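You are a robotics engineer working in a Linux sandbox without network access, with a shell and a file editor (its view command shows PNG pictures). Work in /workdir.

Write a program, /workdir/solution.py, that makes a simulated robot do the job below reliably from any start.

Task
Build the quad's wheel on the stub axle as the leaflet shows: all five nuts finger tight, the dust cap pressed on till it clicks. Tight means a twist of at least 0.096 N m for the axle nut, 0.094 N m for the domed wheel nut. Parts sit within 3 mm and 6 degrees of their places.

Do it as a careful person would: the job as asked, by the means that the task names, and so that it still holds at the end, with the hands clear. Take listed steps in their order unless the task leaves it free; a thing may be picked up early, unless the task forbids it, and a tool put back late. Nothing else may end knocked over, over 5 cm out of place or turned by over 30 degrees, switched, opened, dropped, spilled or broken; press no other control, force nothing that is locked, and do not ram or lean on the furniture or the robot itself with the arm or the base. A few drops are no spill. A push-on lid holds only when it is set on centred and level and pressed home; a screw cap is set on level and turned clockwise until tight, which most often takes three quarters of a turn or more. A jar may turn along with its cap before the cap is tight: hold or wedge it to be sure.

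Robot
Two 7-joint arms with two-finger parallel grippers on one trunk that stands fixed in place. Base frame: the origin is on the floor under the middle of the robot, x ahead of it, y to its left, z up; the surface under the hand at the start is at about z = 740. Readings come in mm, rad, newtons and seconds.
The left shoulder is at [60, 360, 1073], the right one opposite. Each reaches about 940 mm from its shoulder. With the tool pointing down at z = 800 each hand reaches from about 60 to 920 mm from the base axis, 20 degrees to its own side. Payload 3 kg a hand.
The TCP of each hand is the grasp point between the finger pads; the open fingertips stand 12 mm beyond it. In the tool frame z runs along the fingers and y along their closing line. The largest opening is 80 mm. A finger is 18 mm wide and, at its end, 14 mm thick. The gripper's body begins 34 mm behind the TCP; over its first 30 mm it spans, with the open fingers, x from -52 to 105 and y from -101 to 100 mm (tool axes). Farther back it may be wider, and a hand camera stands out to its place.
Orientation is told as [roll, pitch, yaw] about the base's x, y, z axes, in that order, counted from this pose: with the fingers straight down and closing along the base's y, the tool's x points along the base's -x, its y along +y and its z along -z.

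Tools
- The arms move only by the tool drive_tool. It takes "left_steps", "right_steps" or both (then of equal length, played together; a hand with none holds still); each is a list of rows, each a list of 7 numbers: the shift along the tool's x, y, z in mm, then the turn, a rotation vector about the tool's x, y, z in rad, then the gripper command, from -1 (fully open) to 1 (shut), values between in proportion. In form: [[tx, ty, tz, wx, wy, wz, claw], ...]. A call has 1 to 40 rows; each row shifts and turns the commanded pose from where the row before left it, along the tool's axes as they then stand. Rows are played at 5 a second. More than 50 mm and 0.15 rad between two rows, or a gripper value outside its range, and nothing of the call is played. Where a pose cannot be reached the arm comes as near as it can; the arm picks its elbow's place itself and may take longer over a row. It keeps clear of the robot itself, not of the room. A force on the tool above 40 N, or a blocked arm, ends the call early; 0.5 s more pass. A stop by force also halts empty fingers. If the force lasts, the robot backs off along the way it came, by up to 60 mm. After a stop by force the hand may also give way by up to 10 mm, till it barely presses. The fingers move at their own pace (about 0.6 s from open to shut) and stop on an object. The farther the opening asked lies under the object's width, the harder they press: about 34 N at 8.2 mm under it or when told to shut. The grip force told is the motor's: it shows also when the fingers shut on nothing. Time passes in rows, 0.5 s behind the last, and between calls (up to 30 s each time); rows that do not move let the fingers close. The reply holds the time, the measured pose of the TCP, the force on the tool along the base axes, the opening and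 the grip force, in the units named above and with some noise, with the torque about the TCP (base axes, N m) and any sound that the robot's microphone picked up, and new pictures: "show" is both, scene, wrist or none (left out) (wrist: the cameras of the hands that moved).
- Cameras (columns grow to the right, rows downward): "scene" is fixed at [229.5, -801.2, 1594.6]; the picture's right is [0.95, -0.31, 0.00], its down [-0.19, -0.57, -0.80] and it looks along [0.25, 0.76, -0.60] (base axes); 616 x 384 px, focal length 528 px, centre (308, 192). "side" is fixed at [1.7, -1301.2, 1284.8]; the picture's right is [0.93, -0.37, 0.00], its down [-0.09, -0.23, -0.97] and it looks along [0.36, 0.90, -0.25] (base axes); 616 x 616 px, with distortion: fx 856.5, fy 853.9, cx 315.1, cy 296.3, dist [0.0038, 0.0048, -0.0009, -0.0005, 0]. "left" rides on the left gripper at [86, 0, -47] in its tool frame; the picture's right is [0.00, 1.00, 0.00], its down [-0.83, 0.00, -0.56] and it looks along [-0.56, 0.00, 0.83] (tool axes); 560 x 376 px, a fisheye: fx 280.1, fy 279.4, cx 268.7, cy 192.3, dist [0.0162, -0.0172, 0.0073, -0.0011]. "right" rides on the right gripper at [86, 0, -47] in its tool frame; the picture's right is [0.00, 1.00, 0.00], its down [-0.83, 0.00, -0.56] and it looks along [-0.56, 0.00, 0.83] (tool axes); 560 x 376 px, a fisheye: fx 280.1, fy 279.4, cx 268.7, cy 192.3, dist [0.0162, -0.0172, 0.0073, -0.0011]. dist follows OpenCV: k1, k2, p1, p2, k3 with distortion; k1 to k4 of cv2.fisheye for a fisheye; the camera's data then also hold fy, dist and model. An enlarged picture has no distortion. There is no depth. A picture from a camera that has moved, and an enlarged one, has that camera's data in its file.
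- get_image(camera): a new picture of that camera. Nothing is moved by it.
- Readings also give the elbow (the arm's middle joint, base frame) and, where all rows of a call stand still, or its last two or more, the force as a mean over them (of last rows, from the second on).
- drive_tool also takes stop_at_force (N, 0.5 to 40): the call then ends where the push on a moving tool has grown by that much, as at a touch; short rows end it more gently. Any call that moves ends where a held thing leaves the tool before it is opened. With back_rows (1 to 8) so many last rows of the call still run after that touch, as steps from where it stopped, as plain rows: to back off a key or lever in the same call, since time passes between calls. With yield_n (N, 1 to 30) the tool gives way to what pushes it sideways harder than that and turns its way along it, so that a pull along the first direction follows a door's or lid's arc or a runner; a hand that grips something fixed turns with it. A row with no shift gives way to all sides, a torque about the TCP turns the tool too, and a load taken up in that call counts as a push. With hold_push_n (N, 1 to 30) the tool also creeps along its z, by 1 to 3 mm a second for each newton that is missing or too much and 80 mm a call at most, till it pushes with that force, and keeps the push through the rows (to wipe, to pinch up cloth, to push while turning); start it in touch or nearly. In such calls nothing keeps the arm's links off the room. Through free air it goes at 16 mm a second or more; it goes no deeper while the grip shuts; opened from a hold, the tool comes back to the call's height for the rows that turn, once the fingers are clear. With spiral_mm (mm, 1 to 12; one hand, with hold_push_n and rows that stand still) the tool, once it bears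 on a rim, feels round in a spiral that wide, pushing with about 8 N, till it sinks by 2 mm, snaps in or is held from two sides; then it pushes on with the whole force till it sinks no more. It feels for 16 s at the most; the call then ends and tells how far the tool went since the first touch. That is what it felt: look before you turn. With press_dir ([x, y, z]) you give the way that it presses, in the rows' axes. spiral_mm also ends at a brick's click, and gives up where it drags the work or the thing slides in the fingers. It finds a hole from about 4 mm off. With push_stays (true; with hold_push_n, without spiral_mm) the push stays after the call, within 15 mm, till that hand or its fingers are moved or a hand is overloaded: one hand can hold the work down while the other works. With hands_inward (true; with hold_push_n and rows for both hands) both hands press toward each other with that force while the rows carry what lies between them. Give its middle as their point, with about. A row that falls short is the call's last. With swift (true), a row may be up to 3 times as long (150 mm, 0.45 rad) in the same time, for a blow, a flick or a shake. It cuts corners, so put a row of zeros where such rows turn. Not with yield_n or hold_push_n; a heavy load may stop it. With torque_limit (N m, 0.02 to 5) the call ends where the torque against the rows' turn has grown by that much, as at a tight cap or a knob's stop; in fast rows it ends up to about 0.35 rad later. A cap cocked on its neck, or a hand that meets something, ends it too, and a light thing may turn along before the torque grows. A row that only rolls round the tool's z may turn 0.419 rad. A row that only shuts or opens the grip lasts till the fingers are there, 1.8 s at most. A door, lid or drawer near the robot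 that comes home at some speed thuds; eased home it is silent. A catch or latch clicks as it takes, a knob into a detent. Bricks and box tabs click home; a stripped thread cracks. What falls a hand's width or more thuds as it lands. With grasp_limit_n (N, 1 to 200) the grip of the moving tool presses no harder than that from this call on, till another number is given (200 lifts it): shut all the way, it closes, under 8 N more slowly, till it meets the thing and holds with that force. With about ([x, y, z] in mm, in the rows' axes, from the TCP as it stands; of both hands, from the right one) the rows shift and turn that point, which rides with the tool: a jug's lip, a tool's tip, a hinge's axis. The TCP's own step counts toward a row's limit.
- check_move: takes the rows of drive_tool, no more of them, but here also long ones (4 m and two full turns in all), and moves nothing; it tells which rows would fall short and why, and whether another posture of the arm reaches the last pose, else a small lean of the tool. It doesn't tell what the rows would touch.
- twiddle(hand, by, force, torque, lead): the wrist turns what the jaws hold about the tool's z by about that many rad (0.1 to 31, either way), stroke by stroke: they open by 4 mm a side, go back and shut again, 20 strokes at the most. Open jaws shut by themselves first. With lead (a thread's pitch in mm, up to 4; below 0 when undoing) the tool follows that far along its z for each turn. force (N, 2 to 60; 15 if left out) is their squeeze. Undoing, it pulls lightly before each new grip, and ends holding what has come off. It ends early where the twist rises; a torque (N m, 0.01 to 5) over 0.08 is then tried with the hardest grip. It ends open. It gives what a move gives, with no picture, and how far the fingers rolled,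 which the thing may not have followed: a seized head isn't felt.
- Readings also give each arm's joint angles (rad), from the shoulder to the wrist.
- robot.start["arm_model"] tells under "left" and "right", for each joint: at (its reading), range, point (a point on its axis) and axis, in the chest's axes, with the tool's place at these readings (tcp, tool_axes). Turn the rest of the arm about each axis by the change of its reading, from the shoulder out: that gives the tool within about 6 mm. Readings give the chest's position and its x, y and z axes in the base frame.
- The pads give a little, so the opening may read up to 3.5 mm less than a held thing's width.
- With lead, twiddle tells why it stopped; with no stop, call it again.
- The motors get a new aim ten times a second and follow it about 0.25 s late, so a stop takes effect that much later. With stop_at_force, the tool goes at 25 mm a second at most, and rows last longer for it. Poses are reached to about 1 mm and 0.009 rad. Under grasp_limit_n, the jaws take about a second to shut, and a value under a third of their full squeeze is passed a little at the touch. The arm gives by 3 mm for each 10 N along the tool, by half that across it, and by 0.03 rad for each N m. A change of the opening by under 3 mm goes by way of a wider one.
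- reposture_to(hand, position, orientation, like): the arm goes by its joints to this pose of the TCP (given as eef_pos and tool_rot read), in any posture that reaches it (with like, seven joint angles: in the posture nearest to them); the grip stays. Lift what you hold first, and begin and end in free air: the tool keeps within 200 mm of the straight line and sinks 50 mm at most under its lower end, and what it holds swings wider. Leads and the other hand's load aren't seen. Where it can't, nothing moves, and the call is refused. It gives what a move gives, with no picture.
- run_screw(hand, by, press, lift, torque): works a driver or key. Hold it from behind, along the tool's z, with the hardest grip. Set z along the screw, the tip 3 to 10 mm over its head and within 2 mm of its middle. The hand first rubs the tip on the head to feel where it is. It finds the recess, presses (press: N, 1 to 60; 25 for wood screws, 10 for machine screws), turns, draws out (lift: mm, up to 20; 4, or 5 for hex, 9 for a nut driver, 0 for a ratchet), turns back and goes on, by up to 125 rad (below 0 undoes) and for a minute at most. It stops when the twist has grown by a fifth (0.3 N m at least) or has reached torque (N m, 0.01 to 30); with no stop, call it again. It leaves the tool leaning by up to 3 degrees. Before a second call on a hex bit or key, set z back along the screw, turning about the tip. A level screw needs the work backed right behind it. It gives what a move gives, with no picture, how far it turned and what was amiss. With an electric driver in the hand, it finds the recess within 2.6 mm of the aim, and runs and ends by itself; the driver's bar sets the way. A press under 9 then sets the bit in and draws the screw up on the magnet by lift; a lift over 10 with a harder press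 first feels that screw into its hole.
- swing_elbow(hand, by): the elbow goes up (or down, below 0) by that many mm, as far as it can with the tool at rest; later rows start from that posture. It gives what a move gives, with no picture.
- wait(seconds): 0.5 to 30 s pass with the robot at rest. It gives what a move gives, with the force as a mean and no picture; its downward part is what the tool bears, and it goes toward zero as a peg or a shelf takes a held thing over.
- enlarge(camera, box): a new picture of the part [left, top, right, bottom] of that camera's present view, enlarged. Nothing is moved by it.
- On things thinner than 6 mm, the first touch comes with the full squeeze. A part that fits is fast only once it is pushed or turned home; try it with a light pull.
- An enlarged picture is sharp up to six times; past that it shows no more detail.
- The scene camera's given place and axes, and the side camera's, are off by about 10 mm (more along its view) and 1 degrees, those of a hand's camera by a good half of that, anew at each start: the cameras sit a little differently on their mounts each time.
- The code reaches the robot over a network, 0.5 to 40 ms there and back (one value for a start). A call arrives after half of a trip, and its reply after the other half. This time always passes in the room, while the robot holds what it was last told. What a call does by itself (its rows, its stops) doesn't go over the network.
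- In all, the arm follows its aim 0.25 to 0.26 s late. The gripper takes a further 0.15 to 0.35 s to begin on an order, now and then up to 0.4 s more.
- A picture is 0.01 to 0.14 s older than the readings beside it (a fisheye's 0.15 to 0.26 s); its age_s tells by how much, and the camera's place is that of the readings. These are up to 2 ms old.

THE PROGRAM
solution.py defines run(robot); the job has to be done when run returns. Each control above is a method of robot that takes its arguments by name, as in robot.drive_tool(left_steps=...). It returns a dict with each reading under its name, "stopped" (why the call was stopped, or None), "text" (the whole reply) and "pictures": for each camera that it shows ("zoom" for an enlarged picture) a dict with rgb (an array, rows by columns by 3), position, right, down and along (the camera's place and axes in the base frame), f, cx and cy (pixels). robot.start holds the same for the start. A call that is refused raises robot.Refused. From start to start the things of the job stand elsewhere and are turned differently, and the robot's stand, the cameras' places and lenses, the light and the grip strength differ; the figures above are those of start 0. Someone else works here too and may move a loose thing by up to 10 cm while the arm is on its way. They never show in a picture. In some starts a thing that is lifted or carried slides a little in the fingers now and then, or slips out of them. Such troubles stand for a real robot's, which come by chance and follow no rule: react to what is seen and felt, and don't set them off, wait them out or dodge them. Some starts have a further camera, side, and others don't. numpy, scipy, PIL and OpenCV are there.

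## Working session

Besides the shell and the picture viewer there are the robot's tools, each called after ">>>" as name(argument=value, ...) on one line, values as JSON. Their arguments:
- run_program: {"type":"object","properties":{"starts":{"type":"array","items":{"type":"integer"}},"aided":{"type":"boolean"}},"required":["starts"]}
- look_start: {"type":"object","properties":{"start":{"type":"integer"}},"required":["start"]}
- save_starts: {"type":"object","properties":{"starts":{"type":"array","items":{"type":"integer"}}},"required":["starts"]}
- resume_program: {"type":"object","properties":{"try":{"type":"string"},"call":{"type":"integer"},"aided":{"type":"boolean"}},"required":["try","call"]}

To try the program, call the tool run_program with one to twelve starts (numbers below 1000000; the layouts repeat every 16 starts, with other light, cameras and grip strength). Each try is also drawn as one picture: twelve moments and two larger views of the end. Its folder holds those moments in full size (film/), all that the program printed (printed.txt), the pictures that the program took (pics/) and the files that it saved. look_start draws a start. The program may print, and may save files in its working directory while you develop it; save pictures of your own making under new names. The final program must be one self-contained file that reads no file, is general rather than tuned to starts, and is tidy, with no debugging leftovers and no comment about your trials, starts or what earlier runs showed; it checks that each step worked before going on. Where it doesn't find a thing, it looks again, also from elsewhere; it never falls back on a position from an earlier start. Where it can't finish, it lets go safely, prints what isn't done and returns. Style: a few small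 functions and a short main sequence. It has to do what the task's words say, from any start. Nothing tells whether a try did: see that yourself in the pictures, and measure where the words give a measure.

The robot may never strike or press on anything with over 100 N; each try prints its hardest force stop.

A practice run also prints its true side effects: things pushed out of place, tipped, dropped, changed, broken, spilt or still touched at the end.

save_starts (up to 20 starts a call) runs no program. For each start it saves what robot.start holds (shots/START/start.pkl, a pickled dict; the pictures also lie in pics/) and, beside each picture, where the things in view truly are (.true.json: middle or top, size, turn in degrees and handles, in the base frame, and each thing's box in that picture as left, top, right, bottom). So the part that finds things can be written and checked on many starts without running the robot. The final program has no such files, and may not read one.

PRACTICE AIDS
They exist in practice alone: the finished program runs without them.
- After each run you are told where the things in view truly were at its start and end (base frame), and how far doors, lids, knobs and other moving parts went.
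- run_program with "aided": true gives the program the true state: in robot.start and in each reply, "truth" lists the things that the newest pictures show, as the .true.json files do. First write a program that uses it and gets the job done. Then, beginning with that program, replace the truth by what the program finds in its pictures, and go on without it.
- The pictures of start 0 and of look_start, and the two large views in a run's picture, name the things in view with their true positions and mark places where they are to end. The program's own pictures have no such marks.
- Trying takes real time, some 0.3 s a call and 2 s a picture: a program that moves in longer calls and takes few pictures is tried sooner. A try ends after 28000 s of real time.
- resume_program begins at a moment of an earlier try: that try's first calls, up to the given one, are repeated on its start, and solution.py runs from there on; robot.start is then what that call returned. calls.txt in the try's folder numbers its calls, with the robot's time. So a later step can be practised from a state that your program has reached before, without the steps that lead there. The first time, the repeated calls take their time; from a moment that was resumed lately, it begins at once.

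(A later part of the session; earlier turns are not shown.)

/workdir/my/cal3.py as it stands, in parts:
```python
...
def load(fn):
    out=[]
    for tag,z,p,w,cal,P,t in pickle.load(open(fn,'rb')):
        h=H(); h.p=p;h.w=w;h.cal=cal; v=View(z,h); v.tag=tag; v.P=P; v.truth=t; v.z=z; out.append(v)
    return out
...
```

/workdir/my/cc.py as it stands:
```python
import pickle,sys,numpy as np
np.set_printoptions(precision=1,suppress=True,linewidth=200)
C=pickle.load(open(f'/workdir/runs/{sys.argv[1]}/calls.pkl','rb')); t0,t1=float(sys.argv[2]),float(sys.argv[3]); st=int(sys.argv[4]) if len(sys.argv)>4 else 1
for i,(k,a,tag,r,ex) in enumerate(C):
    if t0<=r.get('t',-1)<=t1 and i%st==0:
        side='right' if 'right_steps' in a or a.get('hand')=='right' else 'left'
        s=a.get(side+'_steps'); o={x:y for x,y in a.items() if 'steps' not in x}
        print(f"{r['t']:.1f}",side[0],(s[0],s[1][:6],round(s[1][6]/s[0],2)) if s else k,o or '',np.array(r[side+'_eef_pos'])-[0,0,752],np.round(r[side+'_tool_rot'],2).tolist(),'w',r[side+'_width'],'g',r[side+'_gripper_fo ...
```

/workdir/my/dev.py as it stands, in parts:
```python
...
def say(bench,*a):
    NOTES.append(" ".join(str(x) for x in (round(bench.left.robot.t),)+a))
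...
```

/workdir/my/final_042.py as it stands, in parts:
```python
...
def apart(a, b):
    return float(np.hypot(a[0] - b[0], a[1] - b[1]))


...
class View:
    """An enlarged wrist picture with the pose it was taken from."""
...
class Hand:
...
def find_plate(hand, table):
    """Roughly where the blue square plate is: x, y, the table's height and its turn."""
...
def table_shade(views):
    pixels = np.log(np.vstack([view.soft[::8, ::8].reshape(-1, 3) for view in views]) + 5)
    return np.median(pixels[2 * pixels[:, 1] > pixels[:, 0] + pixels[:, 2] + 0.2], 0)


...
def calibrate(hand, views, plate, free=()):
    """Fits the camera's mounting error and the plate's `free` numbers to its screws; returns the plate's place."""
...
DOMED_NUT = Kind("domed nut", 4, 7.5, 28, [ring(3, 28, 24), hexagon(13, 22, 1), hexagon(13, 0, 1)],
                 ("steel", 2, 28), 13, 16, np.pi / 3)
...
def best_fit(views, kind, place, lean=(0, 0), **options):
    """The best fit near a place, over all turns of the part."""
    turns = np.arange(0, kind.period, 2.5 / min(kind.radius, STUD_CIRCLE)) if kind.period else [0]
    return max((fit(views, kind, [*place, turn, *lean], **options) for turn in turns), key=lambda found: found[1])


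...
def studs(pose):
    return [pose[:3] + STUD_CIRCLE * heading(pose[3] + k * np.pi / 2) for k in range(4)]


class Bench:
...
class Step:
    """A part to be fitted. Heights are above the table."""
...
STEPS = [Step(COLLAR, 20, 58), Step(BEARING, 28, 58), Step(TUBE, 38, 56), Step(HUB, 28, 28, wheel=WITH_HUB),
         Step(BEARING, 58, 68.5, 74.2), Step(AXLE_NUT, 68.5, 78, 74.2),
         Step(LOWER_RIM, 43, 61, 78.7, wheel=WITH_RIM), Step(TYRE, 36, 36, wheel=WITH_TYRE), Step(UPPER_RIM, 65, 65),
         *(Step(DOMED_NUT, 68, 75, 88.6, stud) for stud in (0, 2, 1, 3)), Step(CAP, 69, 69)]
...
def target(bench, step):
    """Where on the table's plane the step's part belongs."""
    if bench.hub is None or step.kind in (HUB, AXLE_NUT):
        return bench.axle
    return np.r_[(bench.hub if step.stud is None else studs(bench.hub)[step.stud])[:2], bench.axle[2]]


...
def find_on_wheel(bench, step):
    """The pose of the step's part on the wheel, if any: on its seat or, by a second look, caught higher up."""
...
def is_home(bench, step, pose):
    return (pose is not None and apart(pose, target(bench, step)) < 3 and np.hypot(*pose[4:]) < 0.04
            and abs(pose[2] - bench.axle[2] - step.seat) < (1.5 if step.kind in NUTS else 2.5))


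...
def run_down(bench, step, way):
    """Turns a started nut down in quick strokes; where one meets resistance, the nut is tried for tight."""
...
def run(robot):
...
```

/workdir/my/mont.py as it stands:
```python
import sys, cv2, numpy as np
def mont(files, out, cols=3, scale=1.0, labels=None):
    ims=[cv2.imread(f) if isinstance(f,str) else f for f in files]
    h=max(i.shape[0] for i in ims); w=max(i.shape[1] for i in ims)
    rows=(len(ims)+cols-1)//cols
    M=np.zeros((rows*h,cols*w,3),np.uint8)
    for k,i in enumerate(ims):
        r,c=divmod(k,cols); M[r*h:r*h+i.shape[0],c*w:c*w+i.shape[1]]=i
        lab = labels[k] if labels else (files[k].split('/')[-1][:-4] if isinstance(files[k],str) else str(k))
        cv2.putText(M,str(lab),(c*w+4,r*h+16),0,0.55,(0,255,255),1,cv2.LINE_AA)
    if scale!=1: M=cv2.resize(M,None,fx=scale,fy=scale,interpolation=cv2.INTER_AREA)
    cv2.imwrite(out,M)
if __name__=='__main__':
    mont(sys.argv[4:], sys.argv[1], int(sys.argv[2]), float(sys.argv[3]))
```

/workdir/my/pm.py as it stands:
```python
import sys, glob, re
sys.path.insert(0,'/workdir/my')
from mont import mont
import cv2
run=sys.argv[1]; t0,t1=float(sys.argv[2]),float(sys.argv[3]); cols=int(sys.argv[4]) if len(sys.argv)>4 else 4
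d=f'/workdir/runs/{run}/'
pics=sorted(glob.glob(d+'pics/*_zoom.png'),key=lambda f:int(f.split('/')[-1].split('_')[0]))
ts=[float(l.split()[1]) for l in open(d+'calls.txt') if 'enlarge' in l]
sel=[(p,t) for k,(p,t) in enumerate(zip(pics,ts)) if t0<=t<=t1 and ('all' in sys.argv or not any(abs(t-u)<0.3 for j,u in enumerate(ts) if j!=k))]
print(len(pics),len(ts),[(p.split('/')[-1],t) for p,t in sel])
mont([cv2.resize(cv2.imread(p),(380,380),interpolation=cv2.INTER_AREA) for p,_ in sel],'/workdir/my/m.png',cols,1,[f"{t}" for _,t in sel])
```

View /workdir/my/m.png

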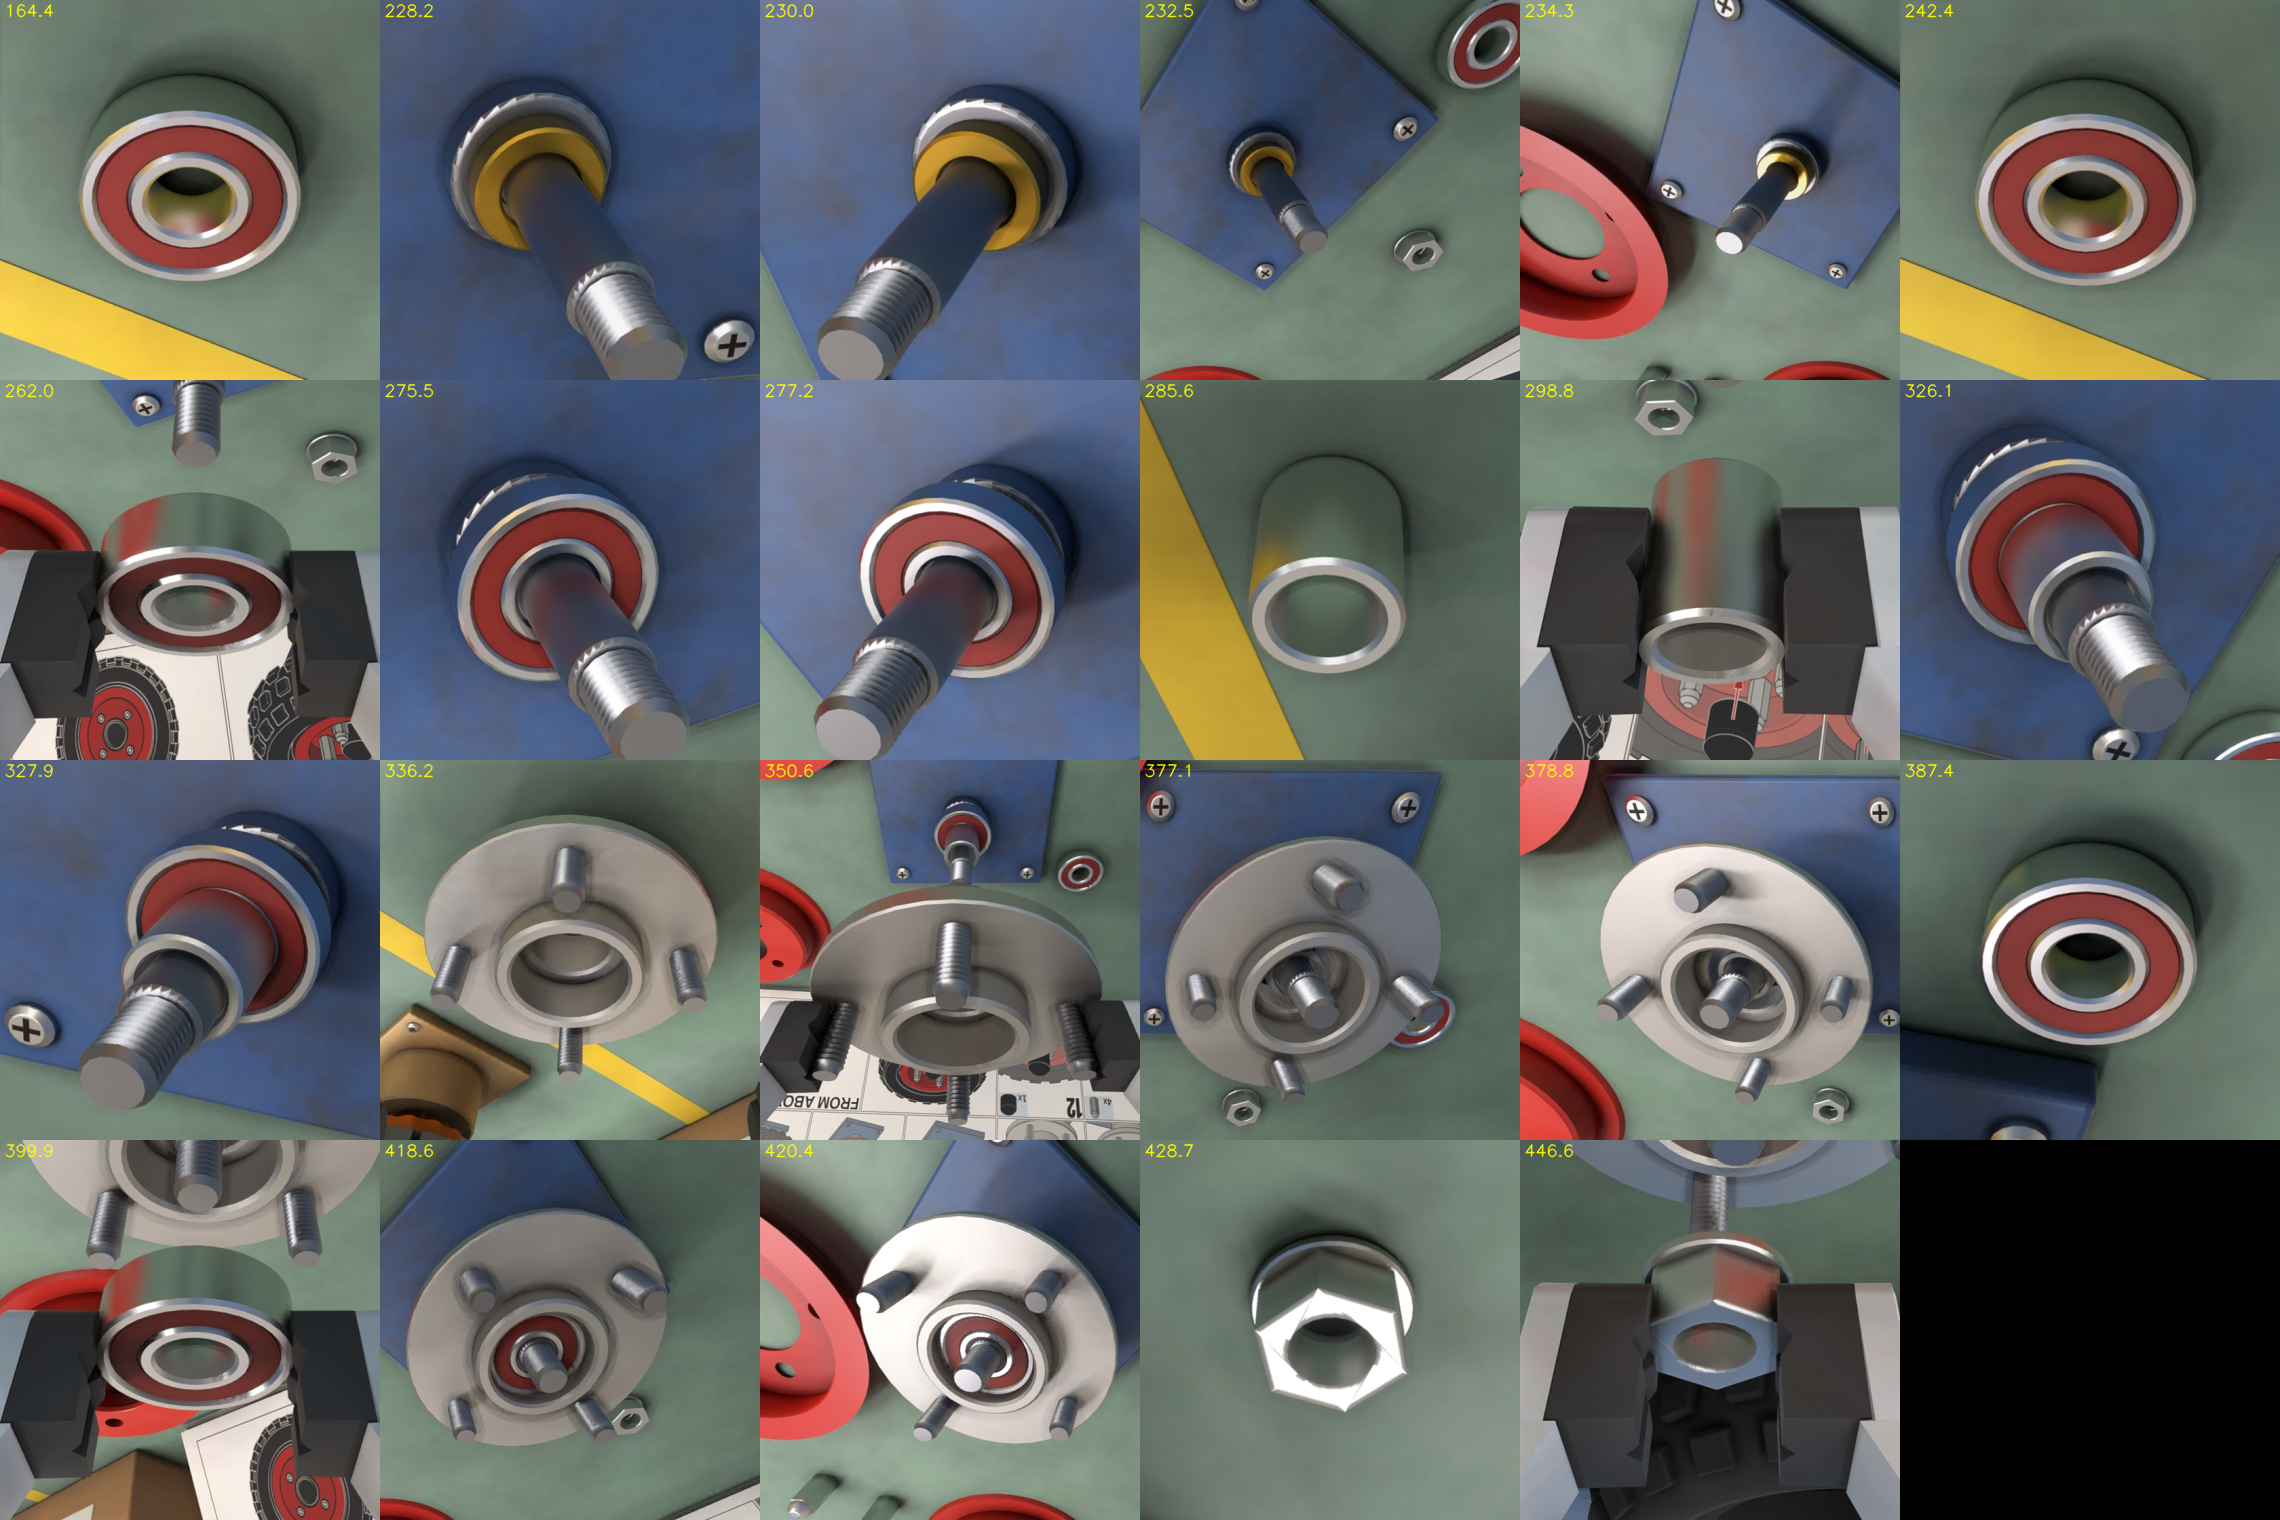

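```bash
cd /workdir && for r in runs/04[234]_start*; do echo -n "$r: "; grep enlarge $r/calls.txt | tail -3 | awk '{printf "%s:%s ", $1,$2}'; tail -18 $r/calls.txt | awk 'NR>1{printf "%.1f ", $2-p} {p=$2} END{print ""}'; done; sed -n 680,803p runs/044_start106/calls.txt | awk 'NR>1{printf "%.1f ", $2-p} {p=$2} END{print ""}'; echo;  sed -n 600,661p runs/044_start106/calls.txt | awk 'NR>1{printf "%.1f ", $2-p} {p=$2} END{print ""}'; echo; sed -n 954,1001p runs/044_start106/calls.txt | awk 'NR>1{printf "%.1f ", $2-p} {p=$2} END{print ""}'; cat my/dev.py | head -70
```

```text
runs/042_start123: 1015:1456.1 1028:1476.5 1030:1478.2 1.2 1.9 3.9 1.3 1.2 1.3 0.9 4.1 0.9 1.3 0.8 1.5 0.1 1.7 0.0 1.3 3.1 
runs/042_start96: 832:1217.6 845:1237.9 847:1239.6 1.1 2.1 3.4 1.3 1.1 1.5 0.9 4.0 1.0 1.5 0.7 1.7 0.0 1.7 0.0 1.2 3.5 
runs/042_start97: 875:1268.5 888:1288.0 890:1289.7 1.2 2.3 3.5 1.3 1.1 1.5 0.9 3.3 0.9 1.3 0.7 1.5 0.0 1.7 0.0 1.2 2.5 
runs/042_start98: 861:1253.2 874:1273.6 876:1275.4 1.1 1.9 3.5 1.3 1.1 1.8 0.9 4.1 0.9 1.6 0.7 1.5 0.0 1.8 0.0 1.2 2.8 
runs/043_start100: 1277:1827.0 1290:1847.5 1292:1849.3 1.2 2.1 3.5 1.4 1.1 1.8 1.0 3.9 0.9 1.4 0.7 1.5 0.0 1.8 0.0 1.2 2.9 
runs/043_start101: 1031:1519.8 1044:1539.8 1046:1541.6 1.2 1.9 3.5 1.3 1.1 1.6 0.9 3.8 0.9 1.5 0.7 1.6 0.0 1.7 0.1 1.2 2.8 
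runs/043_start104: 1030:1503.1 1043:1523.2 1045:1525.0 1.1 2.2 3.5 1.3 1.2 1.3 0.9 3.9 0.9 1.6 0.7 1.5 0.0 1.8 0.0 1.2 3.1 
runs/043_start99: 1063:1518.6 1076:1538.7 1078:1540.4 1.1 2.0 3.5 1.3 1.2 1.3 0.9 4.0 0.9 1.4 0.7 1.7 0.1 1.7 0.0 1.2 3.6 
runs/044_start106: 1192:1647.2 1205:1666.8 1207:1668.6 1.1 2.2 3.1 1.1 1.1 1.6 0.9 3.7 1.0 1.6 0.7 1.5 0.0 1.8 0.0 1.2 2.7 
runs/044_start108: 967:1418.0 980:1438.4 982:1440.2 1.1 2.1 3.9 1.3 1.1 1.5 1.0 3.9 0.9 1.3 0.8 1.5 0.0 1.8 0.0 1.2 2.4 
runs/044_start109: 999:1477.7 1012:1497.7 1014:1499.5 1.2 2.1 3.5 1.1 1.2 1.3 0.9 3.9 1.0 1.5 0.8 1.5 0.0 1.8 0.0 1.2 2.9 
runs/044_start110: 846:1247.3 859:1267.9 861:1269.7 1.2 2.1 3.5 1.2 1.1 1.8 1.0 4.1 0.9 1.4 0.7 1.5 0.1 1.7 0.1 1.2 3.1 
1.1 3.6 4.2 1.3 1.4 3.1 0.9 1.0 1.1 3.9 1.8 3.2 1.1 3.9 2.1 3.1 0.9 1.3 3.9 1.9 3.1 1.0 1.1 3.9 1.8 3.3 0.9 0.9 1.3 3.9 2.1 3.1 1.4 3.1 1.3 2.7 1.0 0.9 0.9 1.3 1.0 0.9 0.9 0.9 1.0 1.1 1.4 1.1 0.9 0.9 1.0 0.9 1.5 1.0 0.9 0.9 0.9 0.9 1.1 1.3 1.1 1.2 0.9 0.9 1.0 0.9 0.9 0.9 1.0 0.9 0.9 0.9 1.0 0.9 0.9 0.9 2.0 1.3 1.7 0.9 1.0 0.9 1.3 1.0 0.9 0.9 0.9 1.0 0.9 0.9 0.9 0.9 1.0 1.0 1.6 1.1 0.9 0.9 1.0 0.9 0.9 1.3 1.0 0.9 0.9 0.9 1.0 0.9 1.1 0.7 0.9 1.0 0.9 0.9 0.9 1.4 0.9 0.9 0.9 1.8 1.1 1.7 0.1 

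1.1 3.8 4.2 1.6 1.4 3.1 0.9 1.0 1.3 3.1 1.3 3.2 1.1 3.1 1.1 3.2 0.9 1.3 3.1 1.3 3.2 0.9 1.3 3.9 2.1 3.1 1.3 0.9 0.9 1.0 1.3 3.1 1.1 3.2 0.9 0.9 0.9 1.0 0.9 1.3 3.9 2.1 3.1 0.9 1.0 0.9 1.3 1.5 1.5 1.1 0.9 1.0 1.3 0.9 0.9 1.0 0.9 1.7 1.2 1.9 0.0 

1.2 0.7 1.3 1.4 0.9 0.9 0.9 1.0 1.3 0.9 1.3 1.0 1.7 1.7 1.3 1.9 1.4 1.1 1.5 1.0 2.1 0.7 2.5 2.0 0.0 1.1 1.3 1.4 0.9 0.9 1.0 1.3 0.9 1.3 1.0 5.7 2.1 1.3 1.9 1.8 1.2 1.5 1.7 4.8 4.8 1.0 0.0 


# ---- dev only
import pickle
np.set_printoptions(precision=2,suppress=True,linewidth=170)
LOG=[]; CALLS=[]; TAG=[""]; TRUTH={}
_look=Hand.look
class _Spy:
    def __init__(s,robot): s.r=robot; s.start=robot.start; s.t=0; s.last=robot.start; s.Refused=robot.Refused; s.truth=[]
    def __getattr__(s,k):
        f=getattr(s.r,k)
        def g(**a):
            s.last=f(**a); s.t=s.last.get("t",s.t)
            if k=="enlarge": s.truth=s.last.get("truth") or []
            else:
                ex=" | ".join(l for l in s.last["text"].split("\n") if l and not l.startswith(("left_","right_","t:","chest","left joints","right joints")))
                CALLS.append((k,{x:(y if "steps" not in x else (len(y),np.sum(y,0).round(2).tolist())) for x,y in a.items()},TAG[0],{x:y for x,y in s.last.items() if x not in ("pictures","text")},ex))
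            return s.last
        return g
def look(self,place,radius):
    v=_look(self,place,radius); r=self.robot.last; pic=dict(r["pictures"]["zoom"]); pic["jpg"]=cv2.imencode(".png",pic.pop("rgb"))[1]
    LOG.append(dict(tag=TAG[0] if TAG[0]!="survey" else "wide" if radius==400 else "tile",pic=pic,tcp=self.tcp,width=self.width,error=self.error.copy(),place=np.array(place),truth=r.get("truth"),t=self.robot.t,side=self.side,shade=self.table_shade,load=self.load and (self.load.kind.name,self.load.offset)))
    return v
Hand.look=look
NOTES=[]
def say(bench,*a):
    NOTES.append(" ".join(str(x) for x in (round(bench.left.robot.t),)+a))
def truth_near(bench,pose,r=12):
    return [(t["name"][-8:],t["centre"][:2],t["foot_top_z"][0]-740,t["yaw"],t["tilt"]) for t in bench.left.robot.truth if apart(t["centre"],pose)<r]
def dump():
    pickle.dump(LOG,open("log.pkl","wb")); pickle.dump(CALLS,open("calls.pkl","wb")); open("notes.txt","w").write("\n".join(NOTES)+"\n")
_run=run
def run(robot):
    robot=_Spy(robot)
    try: _run(robot)
    finally: dump(); print("t",robot.t)
def truth_held(bench,kind,pose):
    return [(t["centre"][:2],t["foot_top_z"][0]-740,t["tilt"]) for t in bench.left.robot.truth if apart(t["centre"],pose)<12 and t["foot_top_z"][0]>820]
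```

```bash
cd /workdir && python3 my/pm.py 044_start106 930 1700 6 | cut -c1-60; python3 -c "
import cv2; i=cv2.imread('my/m.png'); cv2.imwrite('my/m.png',cv2.resize(i,None,fx=0.7,fy=0.7,interpolation=cv2.INTER_AREA))"
```

```text
191 191 [('716_zoom.png', 931.2), ('718_zoom.png', 933.0), (
```

View /workdir/my/m.png

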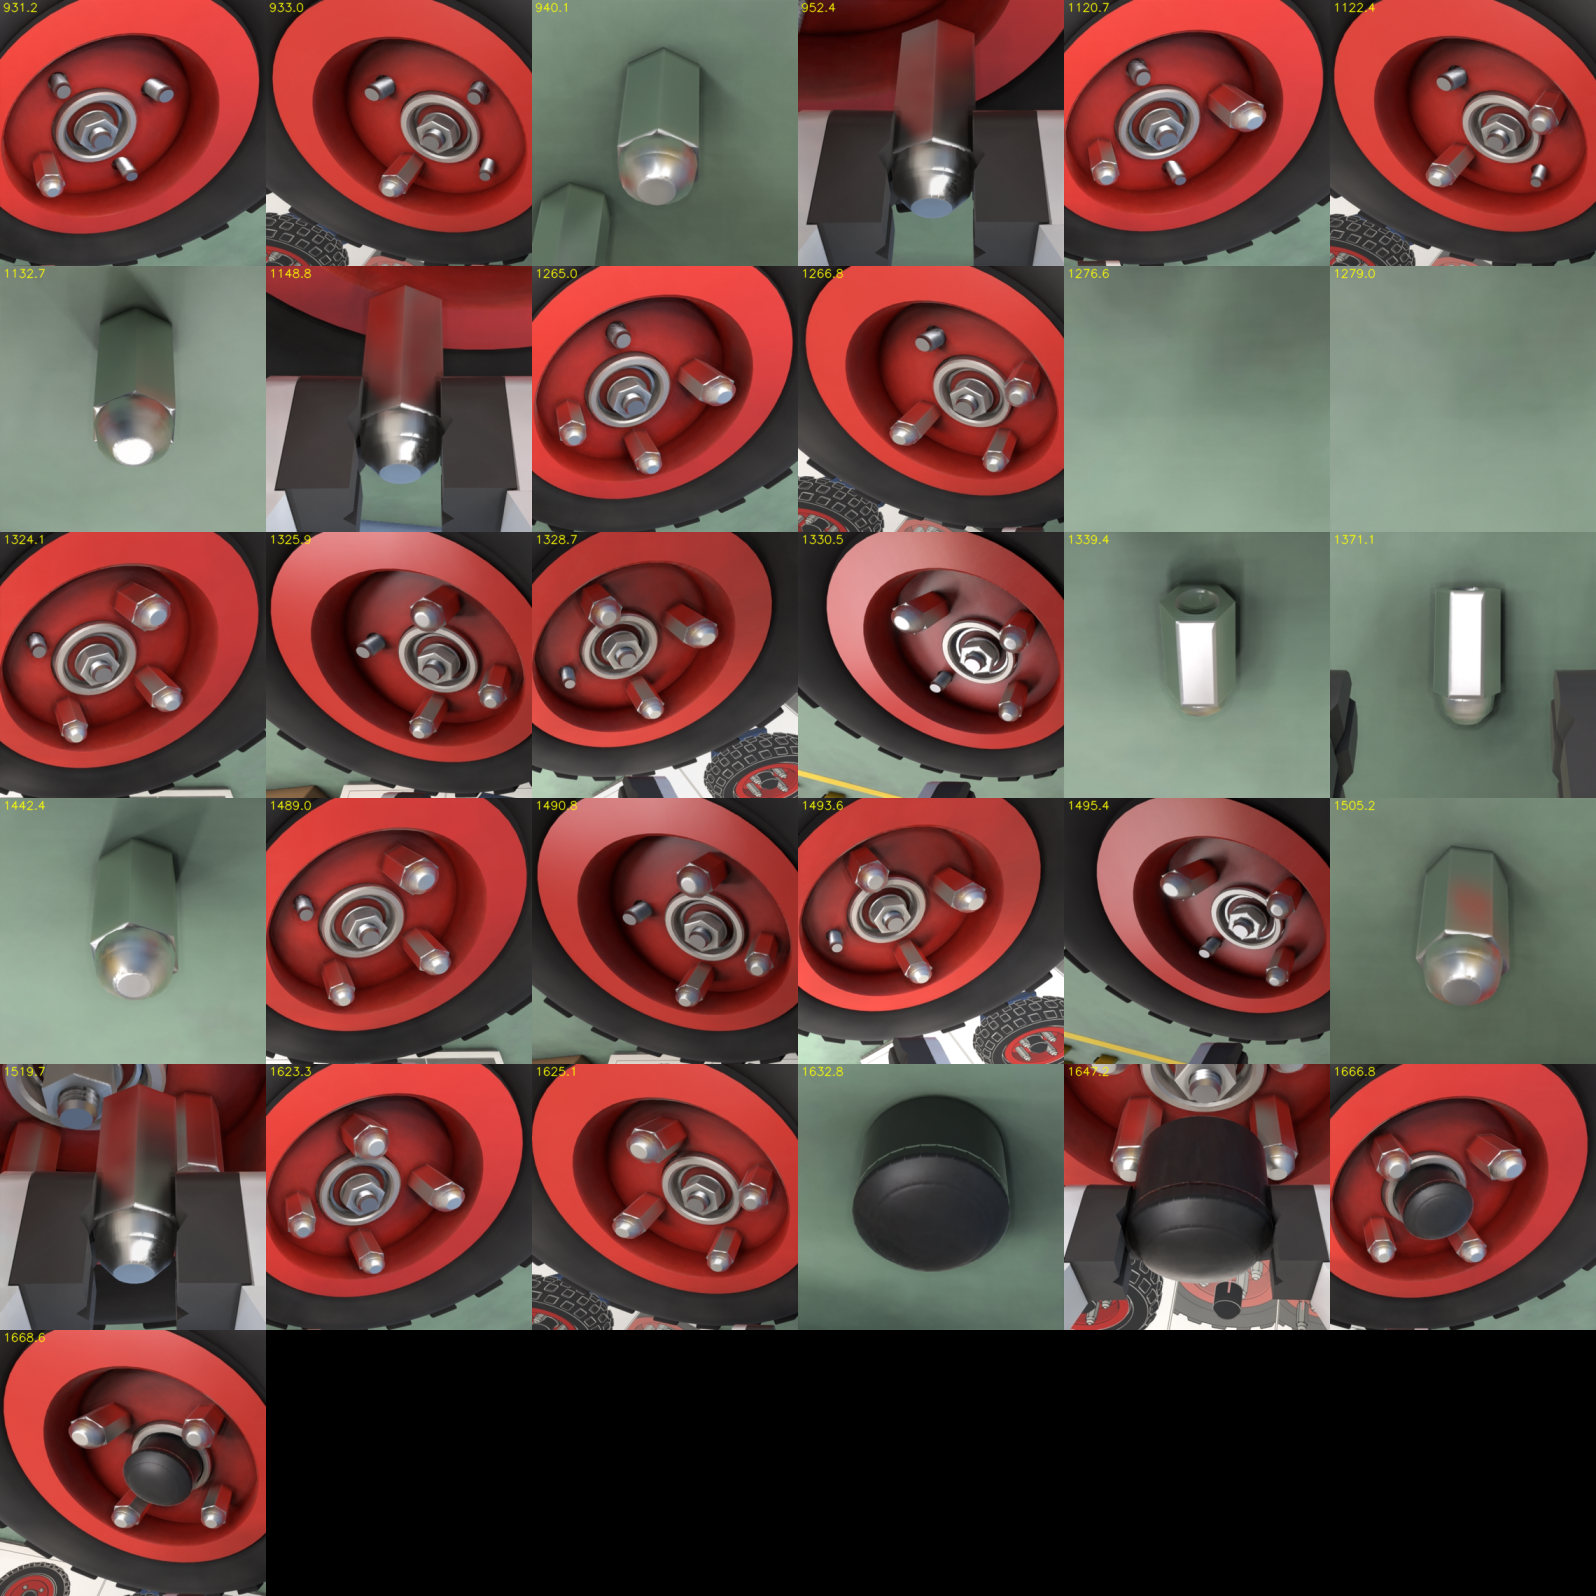

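```bash
cd /workdir; cat my/v107.py; echo ----; cat my/mkres.py; echo ----; cat mk.sh; cat runs/044_start106/pics/716_zoom.json | head -c 700
```

```text
import sys,json,cv2,numpy as np,types
sys.path.insert(0,'/workdir'); import importlib.util
sp=importlib.util.spec_from_file_location('S','/workdir/my/final_037.py'); S=importlib.util.module_from_spec(sp); sys.modules['S']=S; sp.loader.exec_module(S)
def view(run,n,width=10):
    d=f'/workdir/runs/{run}/pics/{n:03d}_zoom'; j=json.load(open(d+'.json')); j['rgb']=cv2.imread(d+'.png')[...,::-1].copy()
    h=types.SimpleNamespace(tcp=np.zeros(3),width=width,error=np.zeros(8),table_shade=None)
    v=S.View(j,h); v.tcp=np.array(j['position'])-v.R@S.LENS; return v
if __name__=='__main__':
    from mont import mont
    mont([f'/workdir/runs/037_start107/pics/{n}_zoom.png' for n in (455,457,513,524,534,536,538,541)],'/workdir/my/m1.png',4,0.85)
----
# usage: mkres.py run n_done n_steps [load kind x y] -> my/res.py
import sys,pickle,re,numpy as np
run,done,count=sys.argv[1],int(sys.argv[2]),int(sys.argv[3])
L=pickle.load(open(f'/workdir/runs/{run}/log.pkl','rb'))
cal=[l for l in open(f'/workdir/runs/{run}/notes.txt') if l.startswith('CAL')]
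nums=lambda l:[float(x) for x in re.search(r'\[(.*?)\]',l).group(1).split()]
left=[e for e in L if e['side']=='left'][-1]; right=[e for e in L if e['side']=='right'][-1]
s=int(run.split('start')[1]); st=pickle.load(open(f'/workdir/shots/{s%16}/start.pkl','rb'))
extra=sys.argv[4] if len(sys.argv)>4 else ''
open('/workdir/my/res.py','w').write(f'''
def _run(robot):
    robot.start=dict(robot.start); robot.start.setdefault("arm_model",{ {k:dict(point=[list(map(float,st['arm_model'][k]['point'][0]))]) for k in ('left','right')} })
    left,right=Hand(robot,"left"),Hand(robot,"right")
    left.error,right.error=np.array({left['error'].tolist()}),np.array({nums(cal[2])[:8]})
    left.table_shade=right.table_shade=np.array({left['shade'].tolist()})
    left.claw=float(np.clip(1-left.width/40,-1,1))
    bench=Bench(left,right,np.array({nums(cal[1])[8:]})); bench.surveys=1
    for step in STEPS[:{done}]:
        bench.due[step.kind]-=1; bench.wheel=step.wheel or bench.wheel
    if {done}>=3: bench.hub=np.r_[bench.axle,0,0,0]
    {extra}
    global TRIES; TRIES=4; first=[True]; left.drive([[0]*6])
    def action(again):
        if first.pop() if first else False: raise Trouble("resumed")
        fit_part(bench,STEPS[{done}],again)
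    try:
        attempt(bench,action); bench.due[STEPS[{done}].kind]-=1; bench.wheel=STEPS[{done}].wheel or bench.wheel
        for step in STEPS[{done}+1:{done}+{count}]: do_step(bench,step)
    except Trouble as e: print("Stopped",e)
    free_hands(bench); park(left)
''')
----
cd /workdir; cat src/*.py my/dev.py $1 > solution.py; python3 -m pyflakes solution.py 2>/dev/null; python3 -c "import solution"
{"position": [633.0, 213.6, 937.7], "right": [-0.7081, 0.7061, -0.0049], "down": [0.5822, 0.5877, 0.5617], "along": [0.3995, 0.3949, -0.8273], "f": 534.2, "cx": -2.7, "cy": 327.6, "age_s": 0.188}
```

```bash
cd /workdir && cat > my/fres.py <<'E'
# state of a final-build run from its pictures: fres.py run hubpicA hubpicB
import sys,json,cv2,glob,pickle,numpy as np,types,importlib.util
sp=importlib.util.spec_from_file_location('S','/workdir/my/final_042.py'); S=importlib.util.module_from_spec(sp); sys.modules['S']=S; sp.loader.exec_module(S)
def view(f,h):
    j=json.load(open(f[:-4]+'.json')); j['rgb']=cv2.imread(f)[...,::-1].copy()
    v=S.View(j,h); v.tcp=np.array(j['position'])-v.R@S.LENS; return v
def state(run,axle,hubpics):
    d=f'/workdir/runs/{run}/pics/'
    pics=sorted(glob.glob(d+'*_zoom.png'),key=lambda f:int(f.split('/')[-1].split('_')[0]))
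    ts=[float(l.split()[1]) for l in open(d+'../calls.txt') if 'enlarge' in l]
    h=types.SimpleNamespace(tcp=np.zeros(3),width=80,error=np.zeros(8),table_shade=None,side='left',point_camera=lambda *a:True)
    h.look=lambda *a:view(pics[0],h)
    plate=S.find_plate(h,740.)
    n=next(k for k in range(1,20) if ts[k]-ts[k-1]>10)
    views=[view(p,h) for p in pics[1:n]]; h.table_shade=S.table_shade(views)
    plate=S.calibrate(h,views,plate,(0,1,2,3)); plate[2]=740.; plate=S.calibrate(h,views,plate,(0,1,3))
    h.width=20; hubs=[]
    for pair in hubpics:
        vs=[view(d+f'{k:03d}_zoom.png',h) for k in pair]
        for v in vs: v.axle=plate[:3]
        pose,share=S.best_fit(vs,S.HUB_TOP,plate[:3]+28*S.UP,free=(0,1,2,3)); print(pair,(pose[:3]-plate[:3]).round(2),pose[3].round(3),round(share,2)); hubs.append(pose)
    return h,plate,hubs
def header(run,h,plate,hub,done):
    s=int(run.split('start')[1]); st=pickle.load(open(f'/workdir/shots/{s%16}/start.pkl','rb'))
    return f'''
def setup(robot):
    robot.start=dict(robot.start); robot.start.setdefault("arm_model",{ {k:dict(point=[list(map(float,st['arm_model'][k]['point'][0]))]) for k in ('left','right')} })
    left,right=Hand(robot,"left"),Hand(robot,"right")
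    left.error=np.array({h.error.tolist()})
    left.table_shade=right.table_shade=np.array({h.table_shade.tolist()})
    left.claw=float(np.clip(1-left.width/40,-1,1))
    bench=Bench(left,right,np.array({plate.tolist()})); bench.surveys=1
    for step in STEPS[:{done}]:
        bench.due[step.kind]-=1; bench.wheel=step.wheel or bench.wheel
    bench.hub=np.array({hub.tolist()})
    return bench
'''
E
python3 - <<'E'
import sys; sys.path.insert(0,'my')
from fres import *
h,plate,hubs=state('044_start106',None,[(716,718)]); print(plate,h.error.round(2))
open('my/r106.py','w').write(header('044_start106',h,plate,hubs[0],10)+'''
def _run(robot):
    bench=setup(robot); hand=bench.left; hand.claw=1.0
    k=int(np.argmin([apart(s,hand.tcp) for s in studs(bench.hub)])); step=Step(DOMED_NUT,68,75,88.6,k)
    say(bench,"start",hand.tcp,target(bench,step),hand.force,hand.width)
    try: run_down(bench,step,0.8)
    except Trouble as e: print("T",e)
    print(is_home(bench,step,find_on_wheel(bench,step)))
''')
E
sh mk.sh my/r106.py
```

```text
(716, 718) [-0.43  0.43 27.55] -0.04 0.74
[637.29067663 295.66806328 740.           1.5708014 ] [ 3.67  4.35  7.26 -5.18  2.99  1.42 -0.59  0.85]
```

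>>> resume_program(try="044_start106", call=710, aided=true)

```text
start 106: the program ran to its end; ended at 1055 s after 27 calls; force stops 1, the hardest at 40 N; side effects: none; picture: runs/045_start106/film.png
truly, at the start (base frame, mm): brass collar middle [531.0, 285.0, 744.0], turned -31.0 degrees; distance tube middle [586.0, -50.0, 750.0], turned -177.0 degrees; wheel bearing middle [685.0, 378.0, 745.0], turned 13.0 degrees; wheel bearing middle [496.0, -34.0, 745.0], turned 1.0 degrees; wheel hub middle [673.0, -10.0, 766.0], turned -92.0 degrees; red rim half middle [743.0, 115.0, 751.0], turned -90.0 degrees; red rim half middle [546.0, 191.0, 751.0], turned 89.0 degrees; knobbly tyre middle [554.0, 573.0, 769.0], turned 22.0 degrees; axle nut middle [745.0, 302.0, 745.0], turned -100.0 degrees; domed wheel nut middle [652.0, 104.0, 754.0], turned 139.0 degrees; domed wheel nut middle [564.0, 40.0, 754.0], turned 101.0 degrees; domed wheel nut middle [455.0, 122.0, 754.0], turned 76.0 degrees; domed wheel nut middle [614.0, 95.0, 754.0], turned 132.0 degrees; black dust cap middle [491.0, 380.0, 753.0], turned 112.0 degrees; copper-wound armature middle [698.0, -137.0, 809.0], turned -90.0 degrees; brass brush holder middle [521.0, -112.0, 747.0], turned 5.0 degrees
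truly, at the end (base frame, mm): brass collar middle [638.0, 295.0, 764.0], turned -34.0 degrees; distance tube middle [638.0, 295.0, 788.0], turned -155.0 degrees; wheel bearing middle [638.0, 295.0, 803.0], turned 36.0 degrees; wheel bearing middle [638.0, 295.0, 773.0], turned 28.0 degrees; wheel hub middle [638.0, 294.0, 794.0], turned -54.0 degrees; red rim half middle [638.0, 294.0, 794.0], turned -54.0 degrees; red rim half middle [638.0, 294.0, 817.0], turned 125.0 degrees; knobbly tyre middle [638.0, 294.0, 805.0], turned -31.0 degrees; axle nut middle [638.0, 295.0, 813.0], turned 130.0 degrees; domed wheel nut middle [652.0, 104.0, 754.0], turned 139.0 degrees; domed wheel nut middle [670.0, 289.0, 822.0], turned -141.0 degrees; domed wheel nut middle [445.0, 95.0, 746.0], turned -158.0 degrees; domed wheel nut middle [605.0, 300.0, 822.0], turned 166.0 degrees; black dust cap middle [491.0, 380.0, 753.0], turned 112.0 degrees; wheel leaflet middle [942.0, 276.0, 873.0], turned -96.0 degrees; motor bearing middle [458.0, -347.0, 745.0], turned -90.0 degrees
True
t 1054.5
```

```bash
cd /workdir && cp my/final_042.py solution.py; cat runs/045_start106/notes.txt | cut -c1-200; python3 my/cc.py 045_start106 1000 1060 | cut -c1-230
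```

```text
0 start [604.3 295.7 840.7] [603.89 297.41 740.  ] [ 0.5 -0.5 -2.4] 11.8
1032   stroke [-0.19 -0.11] tips 89.4 89.7 89.2 way -0.2 -5.23 12.4 -0.01 [-2.3  1.4  0.8] False
1041   stroke [ 0.21 -1.21] tips 88.6 88.7 88.4 way -0.5 -1.29 12.1 -0.09 [ 0.6 -3.7 -1.2] True
      tw 0.04 w 12.0 z 88.6 F [-0.1  2.5  0.1]
      tw 0.14 w 12.0 z 88.6 F [1.5 3.6 0.6]
      tw 0.12 w 12.0 z 88.5 F [3.  2.7 0.2]
      tw 0.15 w 12.1 z 88.4 F [1.9 5.8 0. ]
   twists [np.float64(0.04), np.float64(0.14), np.float64(0.12), np.float64(0.15)] w 12.1 z 88.4 F [1.9 5.8 0. ]
1054   hub [ 0.01 -1.3  26.8 ] 81 0.7
1054 inspect domed nut [-0.22 -0.03 -1.03] 0.83 True [('heel nut', [605.0, 300.0], 68.0, 166.0, 0)]
1020.5 l (2, [0.0, 0.0, 0.0, 0.0, 0.0, 0.0], 0.51)  [604.3 295.8  89.3] [-0.01, 0.0, 2.78] w 18.8 g 0.0 F [-0.5, 1.1, -0.3] T 0.01 stops so far: 1, the hardest at 40 N
1023.7 l (13, [0.0, 0.0, 0.0, 0.0, 0.0, -5.24], 0.51)  [604.6 296.8  89.5] [-0.01, 0.0, 1.74] w 18.8 g 0.0 F [-0.3, 0.6, 0.1] T -0.02 stops so far: 1, the hardest at 40 N
1024.6 l (2, [-0.47, 0.39, 0.06, -0.01, 0.0, 0.01], 0.51)  [604.7 297.   89.3] [0.0, 0.0, 1.73] w 18.8 g 0.0 F [0.0, -0.1, 0.6] T -0.01 stops so far: 1, the hardest at 40 N
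1025.5 l (2, [-0.35, 0.48, -0.07, 0.0, -0.0, -0.0], 0.51)  [602.9 297.   88.9] [-0.0, -0.01, 1.73] w 18.8 g 0.0 F [0.1, 0.0, 0.7] T 0.04 stops so far: 1, the hardest at 40 N
1026.4 l (2, [-0.17, -0.68, -0.32, -0.0, 0.01, -0.01], 0.51)  [604.  297.5  90.2] [0.0, 0.0, 1.74] w 18.8 g 0.2 F [-0.2, -0.6, 0.6] T -0.02 stops so far: 1, the hardest at 40 N
1027.4 l (2, [0.04, 0.08, 0.52, 0.0, -0.0, 0.01], 0.51)  [604.  297.5  89.7] [0.0, 0.0, 1.73] w 18.8 g 0.0 F [0.6, 0.1, 0.8] T -0.05 stops so far: 1, the hardest at 40 N
1028.5 l (2, [0.0, 0.0, 0.0, 0.0, 0.0, 0.0], 1.0)  [603.9 297.5  89.7] [0.0, 0.0, 1.73] w 12.4 g 40.7 F [-0.2, -0.1, -0.8] T 0.0 stops so far: 1, the hardest at 40 N
1031.6 l (13, [0.0, 0.0, 0.0, 0.0, 0.0, 5.23], 1.0) {'torque_limit': 0.1} [603.7 297.3  89.2] [0.0, -0.0, 2.78] w 12.4 g 40.7 F [-2.3, 1.4, 0.8] T -0.01 stops so far: 1, the hardest at 40 N
1032.9 l (2, [0.0, 0.0, 0.0, 0.0, 0.0, 0.0], 0.51)  [603.9 297.5  89.5] [0.0, -0.0, 2.78] w 20.1 g 0.0 F [-0.4, 0.8, 0.0] T -0.03 stops so far: 1, the hardest at 40 N
1036.1 l (13, [0.0, 0.0, 0.0, 0.0, 0.0, -5.23], 0.51)  [603.5 297.7  89.4] [0.0, 0.0, 1.74] w 20.1 g 0.0 F [-0.6, -0.1, 0.7] T -0.01 stops so far: 1, the hardest at 40 N
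1037.0 l (2, [0.23, -0.22, 0.52, -0.0, -0.0, 0.01], 0.51)  [605.1 297.5  89.6] [0.0, -0.0, 1.72] w 20.1 g 0.0 F [-0.1, 0.4, -0.8] T 0.02 stops so far: 1, the hardest at 40 N
1037.9 l (2, [-0.06, 0.78, 0.65, 0.0, 0.01, -0.01], 0.51)  [604.  297.2  88.6] [0.0, 0.0, 1.73] w 20.1 g 0.1 F [-0.2, 0.4, 0.5] T -0.01 stops so far: 1, the hardest at 40 N
1039.2 l (2, [0.0, 0.0, 0.0, 0.0, 0.0, 0.0], 1.0)  [604.1 297.2  88.7] [0.0, 0.0, 1.73] w 12.1 g 40.9 F [0.4, 0.9, 0.0] T 0.01 stops so far: 1, the hardest at 40 N
1040.7 l (13, [0.0, 0.0, 0.0, 0.0, 0.0, 5.23], 1.0) {'torque_limit': 0.1} [604.1 296.2  88.4] [-0.01, -0.0, 0.44] w 12.1 g 40.3 F [0.6, -3.7, -1.2] T -0.09 stops so far: 1, the hardest at 40 N | stopped in row 5 (left hand): the t
1042.0 l (2, [0.0, 0.0, 0.0, 0.0, 0.0, 0.0], 0.51)  [603.8 296.9  88.5] [-0.0, -0.0, 0.45] w 19.1 g 0.0 F [0.0, -0.7, -0.7] T 0.02 stops so far: 1, the hardest at 40 N
1043.1 l (3, [0.0, 0.0, 0.0, 0.0, 0.0, -1.04], 0.51)  [603.7 297.2  88.4] [-0.0, 0.0, 1.49] w 19.1 g 0.1 F [0.1, 0.4, 0.3] T 0.0 stops so far: 1, the hardest at 40 N
1044.4 l (2, [0.0, 0.0, 0.0, 0.0, 0.0, 0.0], 1.0)  [604.1 296.7  88.6] [-0.0, 0.0, 1.48] w 12.0 g 41.0 F [1.0, 0.2, -0.3] T 0.0 stops so far: 1, the hardest at 40 N
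1045.4 l (2, [0.0, 0.0, 0.0, 0.0, 0.0, 0.05], 1.0)  [604.2 297.2  88.6] [-0.0, 0.0, 1.44] w 12.0 g 40.8 F [-0.1, 2.5, 0.1] T 0.04 stops so far: 1, the hardest at 40 N
1046.3 l (2, [0.0, 0.0, 0.0, 0.0, 0.0, 0.05], 1.0)  [604.4 297.9  88.6] [-0.0, 0.0, 1.39] w 12.0 g 41.6 F [1.5, 3.6, 0.6] T 0.14 stops so far: 1, the hardest at 40 N
1047.2 l (2, [0.0, 0.0, 0.0, 0.0, 0.0, 0.05], 1.0)  [604.4 298.9  88.5] [-0.01, -0.0, 1.34] w 12.0 g 40.9 F [3.0, 2.7, 0.2] T 0.12 stops so far: 1, the hardest at 40 N
1048.1 l (2, [0.0, 0.0, 0.0, 0.0, 0.0, 0.05], 1.0)  [604.6 299.7  88.4] [-0.0, -0.0, 1.29] w 12.1 g 41.1 F [1.9, 5.8, 0.0] T 0.15 stops so far: 1, the hardest at 40 N
1049.7 l (2, [0.0, 0.0, 0.0, 0.0, 0.0, 0.0], 0.51)  [604.7 299.9  88.4] [-0.0, -0.0, 1.29] w 19.0 g 0.2 F [0.0, 0.5, -0.4] T 0.0 stops so far: 1, the hardest at 40 N
1050.8 l (3, [-0.07, -0.1, -34.6, -0.0, 0.0, 0.0], 0.51)  [603.2 298.1 121.8] [-0.01, 0.0, 1.29] w 19.0 g 0.0 F [0.1, -0.6, -0.6] T -0.01 stops so far: 1, the hardest at 40 N
1052.7 l (7, [-20.08, -90.68, -15.79, -0.01, -0.0, 0.5], 0.51)  [694.5 274.5 138.4] [0.0, 0.0, 0.79] w 19.0 g 0.0 F [-0.2, 0.2, 0.4] T 0.0 stops so far: 1, the hardest at 40 N
1054.5 l (6, [0.28, 110.5, 0.69, 0.0, -0.0, 0.0], 0.51)  [615.  350.7 136.2] [-0.0, -0.0, 0.79] w 19.0 g 0.2 F [0.4, 0.0, -0.6] T 0.0 stops so far: 1, the hardest at 40 N
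```

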